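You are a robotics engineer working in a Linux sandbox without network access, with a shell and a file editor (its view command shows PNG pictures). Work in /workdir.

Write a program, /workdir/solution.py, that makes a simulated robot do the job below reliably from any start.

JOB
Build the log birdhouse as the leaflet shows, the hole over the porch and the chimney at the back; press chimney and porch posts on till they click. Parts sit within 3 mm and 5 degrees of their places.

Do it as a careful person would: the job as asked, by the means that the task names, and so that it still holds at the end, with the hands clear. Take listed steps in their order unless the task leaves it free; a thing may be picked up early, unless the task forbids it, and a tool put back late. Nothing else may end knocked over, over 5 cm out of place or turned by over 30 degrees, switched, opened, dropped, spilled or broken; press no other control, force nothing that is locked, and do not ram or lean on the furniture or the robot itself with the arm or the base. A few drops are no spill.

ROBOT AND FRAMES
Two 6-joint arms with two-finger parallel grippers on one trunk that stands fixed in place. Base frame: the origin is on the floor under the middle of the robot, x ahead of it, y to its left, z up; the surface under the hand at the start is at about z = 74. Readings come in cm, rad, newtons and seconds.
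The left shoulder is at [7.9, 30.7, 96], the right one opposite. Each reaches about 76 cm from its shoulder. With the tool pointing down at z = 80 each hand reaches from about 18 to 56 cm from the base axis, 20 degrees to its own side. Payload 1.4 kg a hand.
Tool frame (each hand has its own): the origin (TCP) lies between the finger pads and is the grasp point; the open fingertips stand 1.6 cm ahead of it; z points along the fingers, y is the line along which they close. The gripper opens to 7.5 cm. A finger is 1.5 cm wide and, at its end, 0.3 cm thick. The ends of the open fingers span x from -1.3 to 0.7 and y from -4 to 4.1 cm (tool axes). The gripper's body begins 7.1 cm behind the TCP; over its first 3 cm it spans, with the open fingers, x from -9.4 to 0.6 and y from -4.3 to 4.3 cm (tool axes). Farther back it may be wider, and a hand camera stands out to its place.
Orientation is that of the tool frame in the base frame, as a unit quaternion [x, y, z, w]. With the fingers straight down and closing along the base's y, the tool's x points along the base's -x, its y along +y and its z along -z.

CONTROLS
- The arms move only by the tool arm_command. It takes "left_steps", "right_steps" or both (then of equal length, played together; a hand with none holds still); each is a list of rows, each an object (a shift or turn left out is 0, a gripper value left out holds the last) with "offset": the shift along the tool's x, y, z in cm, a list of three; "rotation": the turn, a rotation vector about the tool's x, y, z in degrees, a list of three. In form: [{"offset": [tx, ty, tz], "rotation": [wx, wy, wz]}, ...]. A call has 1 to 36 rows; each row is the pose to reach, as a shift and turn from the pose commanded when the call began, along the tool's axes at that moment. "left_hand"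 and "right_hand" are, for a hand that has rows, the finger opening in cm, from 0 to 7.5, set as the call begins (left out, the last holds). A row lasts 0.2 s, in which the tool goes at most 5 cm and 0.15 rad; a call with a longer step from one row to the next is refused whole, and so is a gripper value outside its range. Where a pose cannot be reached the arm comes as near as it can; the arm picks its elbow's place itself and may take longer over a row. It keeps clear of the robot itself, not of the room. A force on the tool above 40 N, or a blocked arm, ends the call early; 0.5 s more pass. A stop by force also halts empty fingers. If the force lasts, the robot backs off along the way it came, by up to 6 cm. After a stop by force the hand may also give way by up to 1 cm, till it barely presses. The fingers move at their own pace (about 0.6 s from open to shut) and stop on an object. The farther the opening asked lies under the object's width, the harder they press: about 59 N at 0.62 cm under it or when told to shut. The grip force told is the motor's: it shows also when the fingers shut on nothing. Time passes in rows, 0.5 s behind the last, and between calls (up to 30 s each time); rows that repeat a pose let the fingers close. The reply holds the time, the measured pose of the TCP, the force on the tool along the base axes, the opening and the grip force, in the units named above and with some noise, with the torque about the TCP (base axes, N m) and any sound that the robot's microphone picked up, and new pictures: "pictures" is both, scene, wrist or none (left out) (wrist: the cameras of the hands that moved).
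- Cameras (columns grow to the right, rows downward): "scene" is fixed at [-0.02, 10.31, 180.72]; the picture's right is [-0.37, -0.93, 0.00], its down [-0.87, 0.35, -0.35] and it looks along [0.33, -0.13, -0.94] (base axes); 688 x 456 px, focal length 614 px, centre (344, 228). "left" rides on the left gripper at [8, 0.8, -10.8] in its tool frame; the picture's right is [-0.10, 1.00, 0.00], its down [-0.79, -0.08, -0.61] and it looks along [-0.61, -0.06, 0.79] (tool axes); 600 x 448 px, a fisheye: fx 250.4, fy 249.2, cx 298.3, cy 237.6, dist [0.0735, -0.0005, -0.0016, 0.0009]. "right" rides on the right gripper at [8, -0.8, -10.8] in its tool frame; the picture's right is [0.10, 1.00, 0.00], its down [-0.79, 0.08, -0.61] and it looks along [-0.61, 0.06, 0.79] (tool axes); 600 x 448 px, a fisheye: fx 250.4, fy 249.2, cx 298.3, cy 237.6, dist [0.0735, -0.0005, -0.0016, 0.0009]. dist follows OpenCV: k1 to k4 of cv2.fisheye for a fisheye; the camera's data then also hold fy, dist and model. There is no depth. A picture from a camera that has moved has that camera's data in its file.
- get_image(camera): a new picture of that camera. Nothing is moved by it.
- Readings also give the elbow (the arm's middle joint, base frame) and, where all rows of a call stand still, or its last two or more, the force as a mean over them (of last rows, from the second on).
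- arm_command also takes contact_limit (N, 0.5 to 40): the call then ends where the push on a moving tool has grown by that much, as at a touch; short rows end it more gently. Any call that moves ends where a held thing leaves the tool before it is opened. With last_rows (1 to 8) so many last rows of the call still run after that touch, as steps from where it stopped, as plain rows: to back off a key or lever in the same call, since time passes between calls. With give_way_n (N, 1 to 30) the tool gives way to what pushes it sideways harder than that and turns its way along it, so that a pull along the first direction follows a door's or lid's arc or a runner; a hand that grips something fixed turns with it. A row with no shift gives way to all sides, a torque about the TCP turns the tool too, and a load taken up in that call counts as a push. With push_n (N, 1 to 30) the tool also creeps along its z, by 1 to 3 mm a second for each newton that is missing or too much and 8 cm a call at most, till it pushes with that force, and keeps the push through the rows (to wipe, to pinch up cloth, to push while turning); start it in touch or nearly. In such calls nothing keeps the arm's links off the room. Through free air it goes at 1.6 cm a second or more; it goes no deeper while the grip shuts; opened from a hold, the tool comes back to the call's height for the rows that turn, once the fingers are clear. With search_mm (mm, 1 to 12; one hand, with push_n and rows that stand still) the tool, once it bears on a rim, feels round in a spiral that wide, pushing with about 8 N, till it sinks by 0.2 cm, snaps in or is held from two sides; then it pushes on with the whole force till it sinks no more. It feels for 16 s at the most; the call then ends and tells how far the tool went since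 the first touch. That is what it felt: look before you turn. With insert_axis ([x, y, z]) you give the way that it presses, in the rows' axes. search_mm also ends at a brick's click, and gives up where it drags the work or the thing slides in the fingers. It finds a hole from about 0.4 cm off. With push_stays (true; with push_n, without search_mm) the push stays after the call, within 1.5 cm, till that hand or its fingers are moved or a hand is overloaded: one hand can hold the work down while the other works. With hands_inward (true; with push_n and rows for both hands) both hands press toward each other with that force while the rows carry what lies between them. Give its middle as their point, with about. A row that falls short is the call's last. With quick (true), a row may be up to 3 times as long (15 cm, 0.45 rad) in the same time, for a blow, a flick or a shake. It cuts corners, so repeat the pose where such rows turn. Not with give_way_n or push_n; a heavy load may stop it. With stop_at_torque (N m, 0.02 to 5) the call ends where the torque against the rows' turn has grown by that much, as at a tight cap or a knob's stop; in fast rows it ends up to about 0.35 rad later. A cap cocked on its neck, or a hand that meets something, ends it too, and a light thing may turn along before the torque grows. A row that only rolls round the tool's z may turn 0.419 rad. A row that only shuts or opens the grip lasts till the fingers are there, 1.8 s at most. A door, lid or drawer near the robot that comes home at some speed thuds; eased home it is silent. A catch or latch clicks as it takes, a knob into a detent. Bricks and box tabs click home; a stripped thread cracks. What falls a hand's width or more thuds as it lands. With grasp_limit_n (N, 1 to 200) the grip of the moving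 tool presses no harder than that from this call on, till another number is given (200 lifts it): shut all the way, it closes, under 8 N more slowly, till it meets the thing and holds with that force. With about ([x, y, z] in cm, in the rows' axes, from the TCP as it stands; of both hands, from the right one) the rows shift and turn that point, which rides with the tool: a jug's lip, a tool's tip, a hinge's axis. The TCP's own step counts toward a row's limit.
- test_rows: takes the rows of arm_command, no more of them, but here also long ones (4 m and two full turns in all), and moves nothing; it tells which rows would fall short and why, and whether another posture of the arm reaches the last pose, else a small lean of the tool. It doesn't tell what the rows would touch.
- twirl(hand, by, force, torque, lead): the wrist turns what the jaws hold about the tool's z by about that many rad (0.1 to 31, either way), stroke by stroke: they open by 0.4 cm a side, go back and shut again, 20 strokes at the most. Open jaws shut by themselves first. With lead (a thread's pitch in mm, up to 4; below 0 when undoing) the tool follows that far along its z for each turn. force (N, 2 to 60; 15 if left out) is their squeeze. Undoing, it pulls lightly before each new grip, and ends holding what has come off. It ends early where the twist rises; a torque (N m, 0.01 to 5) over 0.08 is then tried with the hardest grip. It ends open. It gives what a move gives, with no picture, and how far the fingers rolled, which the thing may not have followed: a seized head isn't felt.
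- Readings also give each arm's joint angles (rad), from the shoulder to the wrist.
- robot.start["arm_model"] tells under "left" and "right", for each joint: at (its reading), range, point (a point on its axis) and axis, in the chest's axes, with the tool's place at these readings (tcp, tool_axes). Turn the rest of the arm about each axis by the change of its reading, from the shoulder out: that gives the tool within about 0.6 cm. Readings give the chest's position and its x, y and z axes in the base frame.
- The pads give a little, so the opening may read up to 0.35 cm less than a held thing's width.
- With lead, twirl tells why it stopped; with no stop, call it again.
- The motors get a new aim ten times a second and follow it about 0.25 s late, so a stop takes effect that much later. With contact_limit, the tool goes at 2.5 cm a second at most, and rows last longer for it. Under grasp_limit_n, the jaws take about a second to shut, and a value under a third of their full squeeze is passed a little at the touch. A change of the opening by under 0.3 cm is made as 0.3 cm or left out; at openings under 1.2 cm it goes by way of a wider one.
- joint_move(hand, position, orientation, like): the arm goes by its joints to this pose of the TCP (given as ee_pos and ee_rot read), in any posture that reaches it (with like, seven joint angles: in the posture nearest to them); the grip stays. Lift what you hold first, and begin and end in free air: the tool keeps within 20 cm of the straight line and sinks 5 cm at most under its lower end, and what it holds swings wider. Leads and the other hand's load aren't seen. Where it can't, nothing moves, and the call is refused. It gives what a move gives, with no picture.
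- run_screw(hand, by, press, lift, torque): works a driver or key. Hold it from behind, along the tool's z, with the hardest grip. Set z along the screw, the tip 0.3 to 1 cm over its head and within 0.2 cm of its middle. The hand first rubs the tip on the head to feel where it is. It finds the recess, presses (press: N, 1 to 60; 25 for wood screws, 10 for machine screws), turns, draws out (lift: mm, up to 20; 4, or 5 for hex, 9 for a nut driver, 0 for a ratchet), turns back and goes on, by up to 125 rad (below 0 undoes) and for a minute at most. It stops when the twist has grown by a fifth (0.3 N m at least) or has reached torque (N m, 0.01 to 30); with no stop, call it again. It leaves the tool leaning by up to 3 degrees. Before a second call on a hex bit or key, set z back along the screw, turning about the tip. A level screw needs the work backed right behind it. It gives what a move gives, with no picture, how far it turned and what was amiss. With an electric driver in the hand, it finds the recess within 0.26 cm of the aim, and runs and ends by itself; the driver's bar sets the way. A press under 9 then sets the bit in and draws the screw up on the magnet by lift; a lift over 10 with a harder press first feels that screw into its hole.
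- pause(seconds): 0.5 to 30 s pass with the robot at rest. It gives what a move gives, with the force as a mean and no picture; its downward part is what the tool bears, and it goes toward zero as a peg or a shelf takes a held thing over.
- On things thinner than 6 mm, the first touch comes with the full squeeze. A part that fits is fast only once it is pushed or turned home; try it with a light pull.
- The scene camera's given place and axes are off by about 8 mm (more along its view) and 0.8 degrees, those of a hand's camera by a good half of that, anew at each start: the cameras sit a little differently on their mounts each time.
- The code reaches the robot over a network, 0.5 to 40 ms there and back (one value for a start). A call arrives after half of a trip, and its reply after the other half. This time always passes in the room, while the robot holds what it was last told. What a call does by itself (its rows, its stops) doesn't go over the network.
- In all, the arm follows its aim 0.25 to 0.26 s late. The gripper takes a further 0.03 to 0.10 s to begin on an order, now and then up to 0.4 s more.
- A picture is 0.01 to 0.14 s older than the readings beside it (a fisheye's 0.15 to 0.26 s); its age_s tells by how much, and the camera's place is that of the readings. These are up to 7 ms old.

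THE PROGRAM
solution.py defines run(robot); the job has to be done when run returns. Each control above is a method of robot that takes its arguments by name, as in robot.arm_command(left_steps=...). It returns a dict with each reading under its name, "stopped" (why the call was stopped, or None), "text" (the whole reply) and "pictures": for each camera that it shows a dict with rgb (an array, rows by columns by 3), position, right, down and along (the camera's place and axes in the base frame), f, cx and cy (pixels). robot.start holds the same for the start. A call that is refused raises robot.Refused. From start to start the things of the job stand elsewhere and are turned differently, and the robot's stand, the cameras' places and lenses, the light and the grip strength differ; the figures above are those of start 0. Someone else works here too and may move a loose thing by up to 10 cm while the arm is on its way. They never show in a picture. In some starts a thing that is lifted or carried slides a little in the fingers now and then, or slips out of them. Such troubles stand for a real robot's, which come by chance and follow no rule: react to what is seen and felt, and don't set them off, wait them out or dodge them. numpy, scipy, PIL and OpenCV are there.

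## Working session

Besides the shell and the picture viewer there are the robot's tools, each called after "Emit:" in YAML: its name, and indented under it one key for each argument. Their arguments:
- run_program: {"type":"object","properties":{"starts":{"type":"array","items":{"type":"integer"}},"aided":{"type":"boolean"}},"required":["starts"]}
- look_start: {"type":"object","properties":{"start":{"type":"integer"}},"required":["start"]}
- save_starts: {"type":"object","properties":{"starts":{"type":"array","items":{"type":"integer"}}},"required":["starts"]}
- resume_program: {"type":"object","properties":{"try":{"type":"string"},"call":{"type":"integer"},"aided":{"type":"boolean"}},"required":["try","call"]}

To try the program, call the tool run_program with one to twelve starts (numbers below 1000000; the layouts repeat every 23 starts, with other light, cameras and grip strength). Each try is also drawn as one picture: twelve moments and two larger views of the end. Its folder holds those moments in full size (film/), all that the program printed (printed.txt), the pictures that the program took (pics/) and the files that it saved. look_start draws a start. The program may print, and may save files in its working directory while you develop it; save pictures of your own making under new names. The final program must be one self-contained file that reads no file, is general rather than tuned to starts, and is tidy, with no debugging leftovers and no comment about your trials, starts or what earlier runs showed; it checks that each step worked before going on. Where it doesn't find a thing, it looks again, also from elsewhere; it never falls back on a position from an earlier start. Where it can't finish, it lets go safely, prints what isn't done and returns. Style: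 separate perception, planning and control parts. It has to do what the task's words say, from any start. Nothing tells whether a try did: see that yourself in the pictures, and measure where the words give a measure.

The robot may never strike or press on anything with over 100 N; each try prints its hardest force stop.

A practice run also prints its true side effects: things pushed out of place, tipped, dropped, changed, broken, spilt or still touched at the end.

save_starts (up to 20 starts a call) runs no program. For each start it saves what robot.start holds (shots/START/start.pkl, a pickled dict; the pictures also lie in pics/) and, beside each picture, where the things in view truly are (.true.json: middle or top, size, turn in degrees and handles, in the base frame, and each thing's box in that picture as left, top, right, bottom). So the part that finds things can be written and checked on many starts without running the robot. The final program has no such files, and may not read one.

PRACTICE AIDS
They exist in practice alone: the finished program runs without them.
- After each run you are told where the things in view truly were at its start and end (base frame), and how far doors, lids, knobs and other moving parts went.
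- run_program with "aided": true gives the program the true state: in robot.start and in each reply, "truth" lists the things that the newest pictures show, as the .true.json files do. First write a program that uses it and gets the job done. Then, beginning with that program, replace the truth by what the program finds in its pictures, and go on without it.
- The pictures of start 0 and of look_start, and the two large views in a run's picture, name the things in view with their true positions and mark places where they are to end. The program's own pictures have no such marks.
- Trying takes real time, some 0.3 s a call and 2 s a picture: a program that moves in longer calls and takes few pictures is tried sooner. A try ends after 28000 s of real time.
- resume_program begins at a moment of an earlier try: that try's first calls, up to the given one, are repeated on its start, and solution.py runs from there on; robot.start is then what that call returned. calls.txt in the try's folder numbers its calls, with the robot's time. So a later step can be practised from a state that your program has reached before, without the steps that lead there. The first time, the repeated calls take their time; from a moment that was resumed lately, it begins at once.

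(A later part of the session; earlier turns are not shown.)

View /tmp/m1.png

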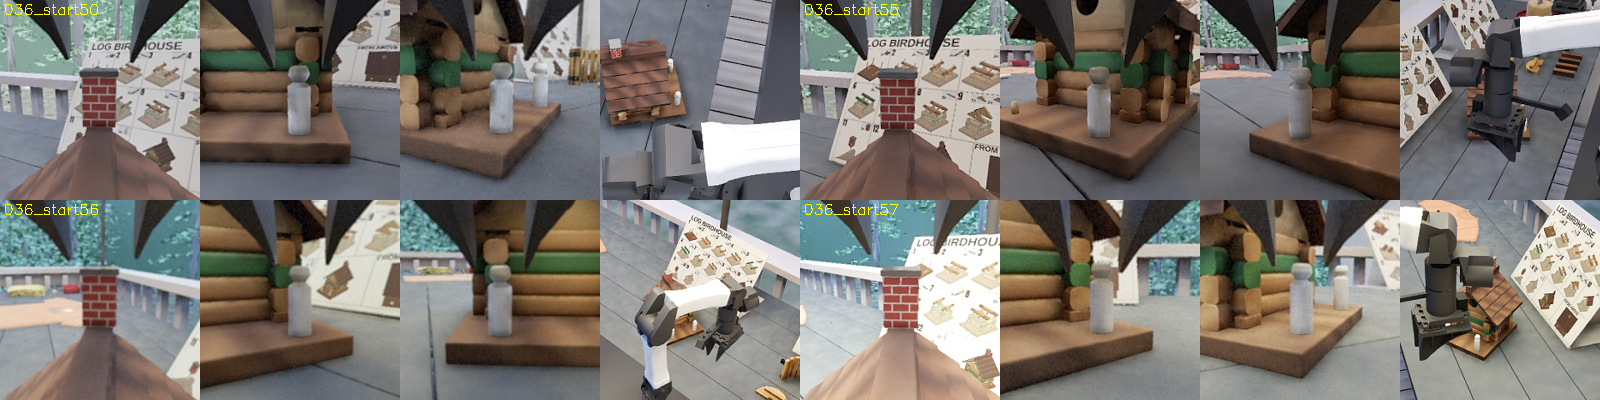

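```bash
cd /workdir; for s in 46 47 48 49 51 52 53 54; do d=runs/036_start$s; echo "== $s pics $(ls $d/pics | wc -l) first $(stat -c %y $d/solution.py | cut -c12-19) last $(stat -c %y $d/log.txt | cut -c12-19)"; tail -2 $d/log.txt | cut -c1-150; tail -2 $d/printed.txt | cut -c1-200; done; for s in 50 55 56 57; do d=runs/036_start$s; echo "$s $(stat -c %y $d/v0003.pkl | cut -c12-19) $(stat -c %y $d/log.txt | cut -c12-19)"; done
```

```text
== 46 pics 54 first 14:14:31 last 14:15:25
[73 71s]    cmd right 14 {'right_hand': 7.5} w 7.51 F [-0.6, 0.5, -0.7]  
[74 71s]    look right [ 40.95 -36.98  95.98]
== 47 pics 54 first 14:14:12 last 14:15:17
[73 74s]    cmd right 14 {'right_hand': 7.5} w 7.49 F [2.5, 0.4, -0.2]  
[74 74s]    look right [ 41.   -37.05  95.94]
== 48 pics 54 first 14:13:52 last 14:14:55
[73 73s]    cmd right 14 {'right_hand': 7.5} w 7.49 F [0.5, 0.3, -0.1]  
[74 73s]    look right [ 40.95 -37.02  95.97]
== 49 pics 54 first 14:13:52 last 14:14:57
[73 73s]    cmd right 14 {'right_hand': 7.5} w 7.48 F [1.0, 0.7, -0.3]  
[74 73s]    look right [ 40.92 -37.    95.93]
== 51 pics 54 first 14:13:52 last 14:14:57
[73 73s]    cmd right 14 {'right_hand': 7.5} w 7.5 F [0.6, -0.1, -0.4]  
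[74 73s]    look right [ 40.95 -37.    95.95]
== 52 pics 54 first 14:14:12 last 14:15:12
[73 73s]    cmd right 14 {'right_hand': 7.5} w 7.5 F [1.8, 0.2, 0.3]  
[74 73s]    look right [ 40.93 -37.03  95.97]
== 53 pics 54 first 14:13:52 last 14:14:56
[73 73s]    cmd right 14 {'right_hand': 7.5} w 7.45 F [0.8, -1.4, 0.6]  
[74 73s]    look right [ 40.91 -36.94  95.99]
== 54 pics 54 first 14:14:12 last 14:15:14
[73 73s]    cmd right 14 {'right_hand': 7.5} w 7.45 F [0.0, 0.1, -0.3]  
[74 73s]    look right [ 40.95 -37.06  95.88]
50 14:14:38 14:50:10
55 14:14:39 14:50:05
56 14:14:40 14:50:15
57 14:14:16 14:48:06
```

```bash
cd /workdir; ls; wc -l src/*; cat build; free -m; nproc
```

```text
build
dev
pics
py
runs
shots
show
solution.py
src
start0
   244 src/10_geometry.py
   181 src/20_kit.py
   189 src/30_robot.py
   986 src/40_perception.py
   576 src/50_planning.py
   163 src/60_control.py
   574 src/70_job.py
  2913 total
#!/bin/bash
cd /workdir
cat src/[0-9]*.py > solution.py
if [ "$1" = dev ]; then
  if [ -n "$2" ] && [ "$2" != - ]; then echo "RESUME='/workdir/runs/$2'" >> solution.py; else echo "RESUME=None" >> solution.py; fi
  cat dev/hooks.py >> solution.py
  [ -n "$3" ] && cat dev/$3.py >> solution.py
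fi
./py -c "import ast;ast.parse(open('/workdir/solution.py').read())" && wc -l solution.py
               total        used        free      shared  buff/cache   available
Mem:            3984         371        3104          13         764        3613
Swap:              0           0           0
2
```

```bash
cd /workdir; cat src/10_geometry.py src/20_kit.py src/30_robot.py
```

```text
"""Builds the log birdhouse with two arms and their wrist cameras.

Lengths are in cm, angles in rad, poses are 4x4 matrices in the base frame.
The parts, in order: geometry, the kit's and the robot's models, perception,
planning, control, and the job itself.
"""
import contextlib
import functools
import itertools
from collections import Counter

import cv2
import numpy as np
from scipy.sparse.csgraph import dijkstra
from scipy.spatial import ConvexHull
from scipy.spatial.transform import Rotation

DEG = np.pi / 180
X, Y, Z = 0, 1, 2


class Trouble(Exception):
    """A step did not work out; the message tells what was seen or felt."""


class Changed(Trouble):
    """Things are otherwise than planned for, but known."""


class Lost(Trouble):
    """A part is no longer where it was."""

    def __init__(self, message, place):
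        super().__init__(message)
        self.place = place


class NotYet(Trouble):
    """The floor can't be moved as things lie now; building may go on meanwhile."""


class HouseMoved(Trouble):
    """The house has to be found again."""


# =============================================================================
# Geometry
# =============================================================================

def turn(axis, angle):
    """Rotation matrices about a coordinate axis."""
    angle = np.asarray(angle, float)
    i, j = (axis + 1) % 3, (axis + 2) % 3
    R = np.zeros(angle.shape + (3, 3))
    R[..., axis, axis] = 1
    R[..., i, i] = R[..., j, j] = np.cos(angle)
    R[..., j, i] = np.sin(angle)
    R[..., i, j] = -np.sin(angle)
    return R


def pose(R=np.eye(3), p=(0, 0, 0)):
    R, p = np.asarray(R, float), np.asarray(p, float)
    M = np.zeros(np.broadcast_shapes(R.shape[:-2], p.shape[:-1]) + (4, 4))
    M[..., :3, :3], M[..., :3, 3], M[..., 3, 3] = R, p, 1
    return M


def shift(x=0.0, y=0.0, z=0.0):
    return pose(p=(x, y, z))


def raised(M, height):
    return pose(p=np.multiply.outer(height, (0, 0, 1))) @ M


def spin(axis, angle):
    return pose(turn(axis, angle))


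def inverse(M):
    R = np.swapaxes(M[..., :3, :3], -1, -2)
    return pose(R, -(R @ M[..., :3, 3:])[..., 0])


def apply(M, points):
    """Points moved by a pose, or by each pose of a stack."""
    points = np.asarray(points, float)
    moved = points @ np.swapaxes(M[..., :3, :3], -1, -2)
    return moved + (M[..., :3, 3] if points.ndim == 1 else M[..., None, :3, 3])


def from_twist(d):
    return pose(Rotation.from_rotvec(d[..., 3:]).as_matrix(), d[..., :3])


def to_twist(M):
    return np.concatenate([M[..., :3, 3], Rotation.from_matrix(M[..., :3, :3]).as_rotvec()], -1)


def adjoint(M):
    """Carries a small twist from the frame M into M's parent frame."""
    R = M[:3, :3]
    return np.block([[R, np.cross(M[:3, 3], R.T).T], [np.zeros((3, 3)), R]])


def gap(A, B):
    """Distance and angle between two poses."""
    d = to_twist(inverse(A) @ B)
    return norm(d[..., :3]), norm(d[..., 3:])


def heading(M):
    """How far a nearly level pose is turned about the vertical."""
    return np.arctan2(M[..., Y, X] - M[..., X, Y], M[..., X, X] + M[..., Y, Y])


def between(A, B, shares):
    """Poses on the straight way from A to B."""
    return A @ from_twist(np.outer(shares, to_twist(inverse(A) @ B)))


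def norm(v):
    return np.linalg.norm(v, axis=-1)


def unit(v):
    return v / (norm(v)[..., None] + 1e-12)


def prism(profile, axis, low, high):
    return np.vstack([np.insert(np.array(profile, float), axis, v, axis=1) for v in (low, high)])


def block(x0, x1, y0, y1, z0, z1):
    return prism([(x0, y0), (x1, y0), (x1, y1), (x0, y1)], Z, z0, z1)


def turned(profile, centre=(0, 0), sides=12):
    """Corners of a round piece; the profile lists (radius, height)."""
    angles = (np.arange(sides) + 0.5) * 2 * np.pi / sides
    ring = np.c_[np.cos(angles), np.sin(angles)] / np.cos(np.pi / sides)
    return np.vstack([np.insert(r * ring + centre, Z, z, axis=1) for r, z in profile])


class Shape:
    """A solid made of convex pieces, with points sampled along its edges.

    Rims are the round edges of holes, as (centre, normal, radius); creases are
    inner edges, as (end, end, normal, normal). Clarity tells from a point and its
    direction how well an edge shows in pictures, from 0 to 1. A point's tangent
    is as long as the stretch of edge that it stands for.
    """

    def __init__(self, pieces, rims=(), creases=(), step=0.3, clarity=lambda point, along: 1.0):
        self.pieces = [np.array(p, float) for p in pieces]
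        faces = [self._faces(p) for p in self.pieces]
        most = max(map(len, faces))
        self.faces = np.array([np.vstack([f] + [f[:1]] * (most - len(f))) for f in faces])
        self.boxes = np.array([(p.min(0), p.max(0)) for p in self.pieces])
        self.low, self.high = self.boxes[:, 0].min(0), self.boxes[:, 1].max(0)
        self.middle = (self.low + self.high) / 2
        self.corners = np.vstack(self.pieces)
        self.radius = norm(self.corners - self.middle).max()
        rows = [row for k, f in enumerate(faces) for row in self._edge_samples(k, f, step)]
        rows += [row for rim in rims for row in self._rim_samples(*rim)]
        for first, last, a, b in np.array(creases, float):
            points, tangent = self._line_samples(first, last, step)
            rows += [(point, tangent, a, b) for point in points]
        clarities = np.array([clarity(row[0], unit(row[1])) for row in rows])
        self.points, self.tangents, self.left, self.right = np.swapaxes(np.array(rows)[clarities > 0], 0, 1)
        self.clarity = clarities[clarities > 0]
        bend = (self.left * self.right).sum(1)
        self.sharp = (bend > 0.9999) | (bend < np.cos(55 * DEG))

    @staticmethod
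    def _faces(corners):
        faces = []
        for face in ConvexHull(corners).equations:
            if all(np.abs(face - other).max() > 1e-3 for other in faces):
                faces.append(face)
        return np.array(faces)

    @staticmethod
    def _line_samples(first, last, step):
        count = int(norm(last - first) / step + 0.5)
        tangent = (last - first) / max(count, 1)
        return first + np.outer(np.arange(count) + 0.5, tangent), tangent

    def _edge_samples(self, k, faces, step):
        corners, others = self.pieces[k], np.delete(self.faces, k, axis=0)
        touching = np.abs(corners @ faces[:, :3].T + faces[:, 3]) < 1e-3
        for i, j in itertools.combinations(range(len(faces)), 2):
            ends = corners[touching[:, i] & touching[:, j]]
            if len(ends) < 2:
                continue
            a, b = faces[i, :3], faces[j, :3]
            along = ends @ np.cross(a, b)
            points, tangent = self._line_samples(ends[along.argmin()], ends[along.argmax()], step)
            for u, v in ((a, b), (b, a)):
                beyond = points + 0.02 * unit(v - u * (u @ v)) - 0.004 * u
                outside = (others[..., :3] @ beyond.T + others[..., 3:]).max(1) > 0
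                points = points[outside.all(0)]
            for point in points:
                yield point, tangent, a, b

    @staticmethod
    def _rim_samples(centre, normal, radius):
        normal = np.array(normal, float)
        a = unit(np.cross(normal, (0.3, 0.5, 0.7)))
        step = 2 * np.pi / max(14, int(20 * radius))
        for angle in np.arange(step / 2, 2 * np.pi, step):
            out = a * np.cos(angle) + np.cross(normal, a) * np.sin(angle)
            yield centre + radius * out, radius * step * np.cross(normal, out), normal, normal

    def distance(self, points, limit):
        """Lower bound of the distance to points given in the shape's frame, up to a limit for each."""
        result = np.zeros(len(points)) + limit
        close = np.flatnonzero(np.maximum(self.low - points, points - self.high).max(1) < result)
        for faces, (low, high) in zip(self.faces, self.boxes) if len(close) else ():
            beyond = np.maximum(low - points[close], points[close] - high)
            inside = beyond.max(1) < result[close]
            near, to_box = close[inside], norm(np.maximum(beyond[inside], 0))
            to_faces = (points[near] @ faces[:, :3].T + faces[:, 3]).max(1)
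            result[near] = np.minimum(result[near], np.where(to_box > 0, np.maximum(to_faces, to_box), to_faces))
        return result

    def hides(self, eye, points, grow, short):
        """Which points the shape hides from the eye, all in the shape's frame."""
        length = norm(points - eye)
        rays = unit(points - eye) + 1e-9
        a, b = (self.low - grow - eye) / rays, (self.high + grow - eye) / rays
        enter, leave = np.minimum(a, b).max(1), np.maximum(a, b).min(1)
        near = np.flatnonzero((enter < leave) & (enter < length) & (leave > 0))
        hidden = np.zeros(len(points), bool)
        if len(near):
            slope = self.faces[..., :3] @ rays[near].T
            reach = (grow - self.faces[..., :3] @ eye - self.faces[..., 3])[..., None] / slope
            enter = np.where(slope < 0, reach, 0).max(1)
            leave = np.where(slope > 0, reach, np.inf).min(1)
            hidden[near] = (enter < np.minimum(leave, length[near] - short)).any(0)
        return hidden


# =============================================================================
# The kit: the parts' shapes, and their places as the leaflet shows them
# =============================================================================

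TABLE = 74.0
PLATE = 1.6                     # thickness of the floor
HOUSE_Y = 2.4                   # middle of the walls on the floor; the porch is toward -y
DOWEL_X, DOWEL_Y, DOWEL_TOP = 5.5, 4.2, 10.8
NOTCH, LOG_END = 1.1, 1.2       # half the length of a log's notch, and the length of the end beyond it
RIDGE, CHIMNEY_Y = 9.74, 3.88    # on the roof: top of the ridge beam, and the place of its peg
PORCH_PEGS = [(side * 5.04, -7.78) for side in (1, -1)]
WARM, GREEN, BRIGHT, RED, SOLID = range(5)
HALF_TURN = spin(Z, np.pi)


def log_pieces(axis, half_length, hole, lowest=-1.0):
    """A notched log along an axis; a sill is one cut off at its middle."""
    def cut(profile):
        return [(u, max(v, lowest)) for u, v in profile]
    body = cut([(s * u, t * v) for s in (1, -1) for t in (1, -1) for u, v in ((1, 0.65), (0.57, 1))])
    waist = cut([(s, t * 0.5) for s in (1, -1) for t in (1, -1)])
    pieces = [prism(body, axis, NOTCH - hole, hole - NOTCH)]
    for end in (1, -1):
        pieces += [prism(waist, axis, end * (hole - NOTCH), end * (hole + NOTCH)),
                   prism(body, axis, end * (hole + NOTCH), end * half_length)]
    return pieces


def log_shape(half_length, hole):
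    notches = list(itertools.product((hole, -hole), (1, -1)))
    rims = [((x, 0, up * 0.5), (0, 0, up), 0.38) for x, up in notches]
    creases = [((x + side * NOTCH, -1, up * 0.5), (x + side * NOTCH, 1, up * 0.5), (0, 0, up), (-side, 0, 0))
               for x, up in notches for side in (1, -1)]
    return Shape(log_pieces(X, half_length, hole), rims, creases)


def floor_shape():
    pieces = [block(-8.47, 8.47, -9.57, 9.57, 0.04, PLATE - 0.09)]
    for x in (DOWEL_X, -DOWEL_X):
        pieces += [p + (x, HOUSE_Y, PLATE) for p in log_pieces(Y, 6.5, DOWEL_Y, lowest=-0.14)]
        pieces += [turned([(0.3, PLATE + 0.4), (0.3, 10.48), (0.18, DOWEL_TOP - 0.08)], (x, HOUSE_Y + y))
                   for y in (DOWEL_Y, -DOWEL_Y)]
    pieces += [turned([(0.32, PLATE - 0.2), (0.32, PLATE + 0.72), (0.24, PLATE + 0.88)], peg) for peg in PORCH_PEGS]
    return Shape(pieces)


def gable_shape(entrance):
    rims = [((0, side * 0.8, 2.8), (0, side, 0), 1.39) for side in (1, -1) if entrance]
    return Shape([prism([(-7.8, 0), (7.8, 0), (7.8, 0.8), (0, 7.33), (-7.8, 0.8)], Y, -0.8, 0.8)], rims)


def roof_shape():
    """Two shingled slabs, the ridge beam with the chimney's peg, and the keel below it."""
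    sine, cosine, pieces = np.sin(40 * DEG), np.cos(40 * DEG), []
    for side in (1, -1):
        eave, up, out = np.array([(side * 9.234, 0), (-side * cosine, sine), (side * sine, cosine)])
        profiles = [[eave, eave + 0.55 * out, (0, 7.75), (0, 7.75 + 0.55 / cosine)]]
        for foot in (eave + 0.55 * out + (0.1 + 2.806 * row) * up for row in range(4)):
            head = foot + 2.806 * up
            profiles.append([foot - 0.05 * out, foot + 0.24 * out, head + 0.01 * out, head - 0.05 * out])
        pieces += [prism(profile, Y, -7.61, 7.61) for profile in profiles]
    keel = [(side * y, z) for side in (1, -1) for y, z in ((3.27, 7.75), (3.27, 6.3), (2.78, 5.4))]
    pieces += [block(-0.885, 0.885, -7.68, 7.68, 7.8, RIDGE), prism(keel, X, -0.4, 0.4),
               turned([(0.32, RIDGE - 0.1), (0.32, 10.85), (0.22, 11.0)], (0, CHIMNEY_Y))]

    def clarity(point, along):
        if abs(along[Y]) < 0.9 or point[Z] < 1.2:
            return 1.0
        return 0.3 if point[Z] > 7.5 else 0.0

    return Shape(pieces, clarity=clarity)


def chimney_shape():
    pieces = [block(-1.105, 1.105, -1.105, 1.105, 0, 3.28), block(-1.24, 1.24, -1.24, 1.24, 3.28, 3.69)]
    return Shape(pieces, [((0, 0, 0), (0, 0, -1), 0.41)], step=0.15)


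BRICK_FACE, BRICK_ROW = 1.145, 0.566
MORTAR_LINES = np.array(  # points on the chimney's +x face, each with a stretch of its joint
    [((BRICK_FACE, y, row * BRICK_ROW), (0, 0.2, 0)) for row in range(1, 6) for y in np.linspace(-0.8, 0.8, 9)]
    + [((BRICK_FACE, side * BRICK_FACE / 2, (row + share) * BRICK_ROW), (0, 0, 0.2))
       for row in range(6) for side in (-1, 0, 1) for share in (0.35, 0.65)])


def post_shape():
    knob = [(0.75 * np.sin(angle), 4.23 - 0.62 * np.cos(angle)) for angle in np.array([35, 70, 110, 145, 168]) * DEG]
    pieces = [turned([(0.8, 0), (0.8, 3.35), (0.37, 3.68)], sides=16), turned(knob, sides=16)]
    return Shape(pieces, [((0, 0, 0), (0, 0, -1), 0.4)], step=0.15)


class Kind:
    """One sort of part.

    Rests are groups of poses on the table that look alike from afar; the kit is laid out in the first.
    """

    def __init__(self, name, count, shape, colour, rests, symmetries=(np.eye(4),), outline=None):
        self.name, self.count, self.shape, self.colour, self.rests = name, count, shape, colour, rests
        self.symmetries = np.array(symmetries)
        self.hull = Shape([shape.corners if outline is None else outline], step=0.6)


def quarter_turns(rest, count=4):
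    return [spin(Z, k * 2 * np.pi / count) @ rest for k in range(count)]


def lying(shape, height, tilt=0.0):
    """A small upright part laid on its side, its z along the table's x."""
    return shift(z=height) @ spin(Y, np.pi / 2 - tilt) @ pose(p=-shape.middle)


LONG_SHAPE, SHORT_SHAPE, FLOOR_SHAPE = log_shape(7.8, DOWEL_X), log_shape(6.5, DOWEL_Y), floor_shape()
CHIMNEY_SHAPE, POST_SHAPE = chimney_shape(), post_shape()
LOG_RESTS = [[shift(z=1)],  # on its notches; on its side or a chamfer
             [shift(z=z) @ spin(X, roll * DEG) for z, roll in ((1, 90), (1.14, 39), (1.14, -39))]]
LOG_FLIPS = [np.eye(4)] + [spin(axis, np.pi) for axis in (X, Y, Z)]
FLOOR = Kind("floor", 1, FLOOR_SHAPE, WARM, [quarter_turns(pose())], outline=FLOOR_SHAPE.pieces[0])
LONG_PLAIN = Kind("long plain log", 6, LONG_SHAPE, WARM, LOG_RESTS, LOG_FLIPS)
LONG_GREEN = Kind("long green log", 2, LONG_SHAPE, GREEN, LOG_RESTS, LOG_FLIPS)
SHORT_PLAIN = Kind("short plain log", 4, SHORT_SHAPE, WARM, LOG_RESTS, LOG_FLIPS)
SHORT_GREEN = Kind("short green log", 2, SHORT_SHAPE, GREEN, LOG_RESTS, LOG_FLIPS)
FRONT_GABLE = Kind("gable with a hole", 1, gable_shape(True), WARM, [[pose()]], quarter_turns(pose(), 2))
BACK_GABLE = Kind("plain gable", 1, gable_shape(False), WARM, [[pose()]], quarter_turns(pose(), 2))
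ROOF = Kind("roof", 1, roof_shape(), WARM, [[pose(), spin(Z, np.pi / 2)]])
CHIMNEY = Kind("chimney", 1, CHIMNEY_SHAPE, RED, [[lying(CHIMNEY_SHAPE, 1.18, 2.4 * DEG)], [pose()]],
               quarter_turns(pose()))
POST = Kind("porch post", 2, POST_SHAPE, BRIGHT, [quarter_turns(lying(POST_SHAPE, 0.8), 2), [pose()]],
            quarter_turns(pose(), 12))
LOGS, GABLES, STUBS = [LONG_PLAIN, LONG_GREEN, SHORT_PLAIN, SHORT_GREEN], [FRONT_GABLE, BACK_GABLE], [CHIMNEY, POST]
PARTS = LOGS + GABLES + [ROOF] + STUBS


class Seat:
    """A part's place in the floor's frame, and how far above it the part first meets the house.

    The bearer is the seat of the part whose peg it goes on, if that is not the floor.
    """

    def __init__(self, kind, where, entry, clicks=False, bearer=None):
        self.kind, self.pose, self.entry, self.clicks, self.bearer = kind, where, entry, clicks, bearer

    def on(self, floor_pose):
        return Thing(self.kind, floor_pose @ self.pose)


def course(kind, height):
    """The seats of two logs that lie opposite each other."""
    if kind.shape is LONG_SHAPE:
        places = [shift(0, HOUSE_Y + side * DOWEL_Y, height) for side in (1, -1)]
    else:
        places = [shift(side * DOWEL_X, HOUSE_Y, height) @ spin(Z, np.pi / 2) for side in (1, -1)]
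    return [Seat(kind, place, DOWEL_TOP + 0.5 - height) for place in places]


WALL_TOP = PLATE + 8
ROOF_SEAT = Seat(ROOF, shift(0, HOUSE_Y, WALL_TOP - 0.42), 2.35)
LEAFLET = [course(kind, PLATE + 1 + layer) for layer, kind in enumerate(
    (LONG_PLAIN, SHORT_PLAIN, LONG_PLAIN, SHORT_GREEN, LONG_GREEN, SHORT_PLAIN, LONG_PLAIN))]
LEAFLET += [[Seat(kind, shift(0, HOUSE_Y + y, WALL_TOP), DOWEL_TOP - WALL_TOP)
             for kind, y in ((BACK_GABLE, DOWEL_Y), (FRONT_GABLE, -DOWEL_Y))],
            [ROOF_SEAT],
            [Seat(CHIMNEY, ROOF_SEAT.pose @ shift(0, CHIMNEY_Y, RIDGE), 1.26, clicks=True, bearer=ROOF_SEAT)],
            [Seat(POST, shift(x, y, PLATE), 0.9, clicks=True) for x, y in PORCH_PEGS]]
SEATS = list(itertools.chain(*LEAFLET))


class Thing:
    """A part and where it is. A propped one has fallen partly on something else."""

    def __init__(self, kind, where, propped=False):
        self.kind, self.shape, self.pose, self.propped = kind, kind.shape, where, propped

    @property
    def middle(self):
        return apply(self.pose, self.shape.middle)

    def at(self, where, propped=False):
        return Thing(self.kind, where, propped)


# =============================================================================
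# The robot: kinematics, its errors, and the hand's outline
# =============================================================================

SIDES = ("left", "right")
POINTING_DOWN = np.diag([-1.0, 1.0, -1.0])
WIDEST = 7.5


def aim(place, yaw=0.0, pitch=0.0, lean=0.0):
    """Tool pose, angles in degrees. The camera looks toward yaw; pitch lowers it."""
    return pose(turn(Z, yaw * DEG) @ turn(X, lean * DEG) @ turn(Y, -pitch * DEG) @ POINTING_DOWN, place)


def read_pose(reply, side):
    return pose(Rotation.from_quat(reply[side + "_ee_rot"]).as_matrix(), reply[side + "_ee_pos"])


class ArmModel:
    """Closed-form kinematics of one arm, and how its true pose differs from the readings.

    Joints: swing, shoulder, elbow, wrist lean, side lean, roll. The errors are
    joint offsets, the camera's mount, the base's place and tilt, and the
    joints' sag per N m; calibration fills them in.
    """

    OFFSETS, MOUNT, BASE, TILT, SAG = slice(0, 6), slice(6, 12), slice(12, 15), slice(15, 17), slice(17, 21)
    EXPECTED = np.r_[np.zeros(15), 0.0, -0.7, 0.0, 0.04, 0.58, 0.65] * DEG
    SPREAD = np.r_[[2 * DEG] * 6, 0.25, 0.25, 0.5, [0.4 * DEG] * 3, [0.5] * 3, [0.8 * DEG] * 2,
                   np.array([0.1, 0.1, 0.5, 0.5]) * DEG]
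    MASSES = np.array([1.0, 1.0, 0.6, 0.7])
    SOFTNESS = np.array([0.15] * 3 + [3.1] * 3) * DEG       # how far each motor gives way, per N m

    def __init__(self, start, side):
        data, joints = start["arm_model"][side], [0, 1, 3, 4, 5, 6]
        chest = np.array(start["chest position"], float)
        points, axes = np.array(data["point"])[joints] + chest, np.array(data["axis"])[joints]
        tool = pose(Rotation.from_matrix(np.array(data["tool_axes"]).T).as_matrix(), data["tcp"] + chest)
        wrist = points[4] + axes[4] * ((points[5] - points[4]) @ axes[4])
        self.side, self.outward = side, 1 if side == "left" else -1
        self.base = np.r_[points[0, :2], points[1, 2]]
        self.links = np.r_[norm(points[1, :2] - points[0, :2]), norm(np.diff([*points[1:4], wrist], axis=0))]
        self.wrist = apply(inverse(tool), wrist)
        angles = self.solve(tool)[0]
        sense = np.sign((self.chain(angles)[2] * axes).sum(1))
        travel = np.array(data["range"])[joints] - np.array(data["at"])[joints, None]
        self.lowest, self.highest = np.sort(angles[:, None] + sense[:, None] * travel, axis=1).T
        self.errors = self.EXPECTED.copy()
        self.given_mount = inverse(read_pose(start, side)) @ camera_pose(start["pictures"][side])

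    def solve(self, tools):
        """Joint angles of tool poses, and how many cm the arm could still stretch."""
        offset, upper, fore, last = self.links
        R = tools[..., :3, :3]
        wrist = tools[..., :3, 3] + R @ self.wrist - self.base
        swing = np.arctan2(wrist[..., 1], wrist[..., 0])
        local = turn(Z, -swing) @ R @ POINTING_DOWN
        side = np.arcsin(np.clip(-local[..., 1, 2], -1, 1))
        lean = np.arctan2(-local[..., 0, 2], local[..., 2, 2])
        roll = np.arctan2(local[..., 1, 0], local[..., 1, 1])
        out, up = norm(wrist[..., :2]) - offset - last * np.sin(lean), wrist[..., 2] + last * np.cos(lean)
        span = np.hypot(out, up)
        bend = np.arccos(np.clip((span ** 2 - upper ** 2 - fore ** 2) / (2 * upper * fore), -1, 1))
        rise = np.arctan2(up, out) + np.arctan2(fore * np.sin(bend), upper + fore * np.cos(bend))
        return np.stack([swing, rise, bend, lean - rise + bend, side, roll], -1), upper + fore - span

    def chain(self, angles):
        """Tool poses, and a point on and the direction of each joint's axis."""
        swing, rise, bend, tip, side, roll = np.moveaxis(np.asarray(angles, float), -1, 0)
        plane, lean = turn(Z, swing), tip + rise - bend
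        points = [self.base + 0 * plane[..., X]]
        for length, slope in zip(self.links, (0 * rise, rise, rise - bend, lean - np.pi / 2)):
            step = np.cos(slope)[..., None] * plane[..., X] + np.sin(slope)[..., None] * plane[..., Z]
            points.append(points[-1] + length * step)
        leaned = plane @ turn(Y, -lean)
        R = leaned @ turn(X, side) @ turn(Z, roll) @ POINTING_DOWN
        axes = [plane[..., Z], -plane[..., Y], plane[..., Y], -plane[..., Y], leaned[..., X], -R[..., Z]]
        return pose(R, points[-1] - R @ self.wrist), np.stack(points + points[-1:], -2), np.stack(axes, -2)

    def link_balls(self, tools):
        """Centres and radii of balls that fill the forearm and the wrist, whose motor stands out to one side."""
        _, points, axes = self.chain(self.solve(tools)[0])
        elbow, knuckle, wrist, out = *np.moveaxis(points, -2, 0)[2:5], axes[..., 4, :]
        centres = [wrist + 4 * out, wrist + 6.3 * out, (wrist + knuckle) / 2 + 3 * out]
        centres += [knuckle + share * (elbow - knuckle) for share in np.linspace(0, 1, 6)]
        return np.stack(centres, -2), np.array([4.4, 4.6, 4.1] + [5.0] * 6)

    def _deflection(self, angles, errors):
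        tools, points, axes = self.chain(angles)
        centres = np.stack([points[..., 1:3, :].mean(-2), points[..., 2:4, :].mean(-2), points[..., 4, :],
                            apply(tools, np.array([self.wrist[0], 0, -10.0]))], -2)
        levers = centres[..., None, :, :] - points[..., 1:5, None, :]
        torques = (np.cross(levers, (0, 0, -0.0981)) * axes[..., 1:5, None, :]).sum(-1)
        deflection = np.zeros_like(angles) + errors[self.OFFSETS]
        deflection[..., 1:5] += (torques * np.triu(np.tile(self.MASSES, (4, 1)))).sum(-1) * errors[self.SAG]
        return deflection

    def _stand(self, errors):
        tilt = from_twist(np.r_[errors[self.BASE], errors[self.TILT], 0])
        return pose(p=self.base) @ tilt @ pose(p=-self.base)

    def true_pose(self, read, errors=None):
        errors = self.errors if errors is None else errors
        angles = self.solve(read)[0]
        return self._stand(errors) @ self.chain(angles + self._deflection(angles, errors))[0]

    def angles_for(self, tools):
        """Joint angles to command for true tool poses, and the room left to their limits in rad."""
        true, stretch = self.solve(inverse(self._stand(self.errors)) @ tools)
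        angles = true - self._deflection(true - self.errors[self.OFFSETS], self.errors)
        room = np.minimum(angles - self.lowest, self.highest - angles).min(-1)
        return angles, np.minimum(room, (stretch - 0.3) / 8)

    def pressing(self, angles, point, direction, forces):
        """Joint angles to command so that the soft arm keeps its posture and presses on a point."""
        _, points, axes = self.chain(angles)
        torques = (np.cross(point - points, direction) * axes).sum(1) / 100
        return angles + np.outer(forces, torques * (self.SOFTNESS + np.r_[0, self.errors[self.SAG], 0]))

    def mount_error(self, errors=None):
        return from_twist((self.errors if errors is None else errors)[self.MOUNT])

    def mount(self):
        return self.given_mount @ self.mount_error()


def camera_pose(picture):
    axes = np.array([picture["right"], picture["down"], picture["along"]]).T
    return pose(Rotation.from_matrix(axes).as_matrix(), picture["position"])


# Finger outlines as (x, distance outward from the pad, z) in the tool frame.
FINGER_BACK = np.array([(0.57, 0.24, 1.6), (0.585, 0.755, -1.31), (0.61, 2.27, -5.0), (0.62, 2.35, -7.1)])
FINGER_SLANT = np.array([(-0.37, 0.0, 1.6), (-2.32, 0.035, -0.6), (-6.38, 0.35, -5.0), (-8.3, 0.5, -7.1)])
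FINGER_END = np.array([(0.57, 0.0, 1.41), (0.57, 0.24, 1.41)])
PALM = block(-9.4, 0.7, -4.4, 4.4, -10.1, -6.3)


def finger_section(z):
    """Near x, far x and thickness of a finger at a depth z."""
    def along(outline, column):
        return np.interp(-z, -outline[:, Z], outline[:, column])
    return along(FINGER_BACK, X), along(FINGER_SLANT, X), along(FINGER_BACK, Y)


def on_fingers(points, opening):
    """Points of one finger, put on both."""
    points = np.array(points, float) + (0, opening / 2, 0)
    return points, points * (1, -1, 1)


def hand_pieces(opening):
    """Convex pieces of the hand as its own camera sees it."""
    pieces = [PALM, turned([(3.4, -18), (3.4, -10)], (-4.4, 0))]
    for depths in zip(FINGER_BACK[:-1, Z], FINGER_BACK[1:, Z]):
        sections = [(z, *finger_section(z)) for z in depths]
        corners = [(x, out, z) for z, near, far, thick in sections for x in (near, far) for out in (0, thick)]
        pieces += on_fingers(corners, opening)
    return pieces


def finger_edges(opening):
    """Sample points and directions of the finger edges that stand out against the room."""
    lines = [(*FINGER_BACK[0:2], 8), (*FINGER_BACK[1:3], 12), (*FINGER_SLANT[0:2], 6), (*FINGER_END, 2),
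             (FINGER_SLANT[1], FINGER_SLANT[1:3].mean(0), 7)]
    points = np.vstack([a + np.outer((np.arange(n) + 0.7) / (n + 0.4), b - a) for a, b, n in lines])
    tangents = np.vstack([np.tile((b - a) / (2 * n), (n, 1)) for a, b, n in lines])
    return np.vstack(on_fingers(points, opening)), np.vstack(on_fingers(tangents, 0))


def hand_balls(opening, camera):
    """Balls (x, y, z, radius) that fill the hand; camera is its pose in the tool frame."""
    balls, z = [], 1.48
    while z > -6.5:
        near, far, thick = finger_section(z)
        radius, step = thick / 2, max(0.4, 0.6 * thick)
        for x in np.linspace(near - radius, far + radius, int((near - far) / step) + 1):
            balls += [(*centre, radius) for centre in on_fingers((x, radius, z), opening)]
        z -= step
    balls += [(x, y, -7.6, 1.0) for x in np.linspace(-8.5, -0.3, 8) for y in np.linspace(-3.5, 3.5, 7)]
    balls += [(-9.1, y, -6.6, 0.5) for y in np.linspace(-4.1, 4.1, 9)]
    balls += [(x, y, -6.9, 0.5) for x in (-7.6, -2.5, 0.3) for y in (-4.1, 4.1)]
    balls += [(x, y, -9.6, 1.8) for x in np.linspace(-7.8, -1.0, 4) for y in (-2.7, 0, 2.7)]
    balls += [(-4.4, 0, z, radius) for z, radius in ((-12.5, 4.0), (-15, 4.2), (-17.5, 4.5))]
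    balls += [(x, camera[Y, 3], -11.5, 1.1) for x in (1.5, 3, 4.5, 6)]
    balls += [(*apply(camera, np.array([0, 0, depth])), 1.9) for depth in (-0.8, -2.2)]
    return np.array(balls)
```

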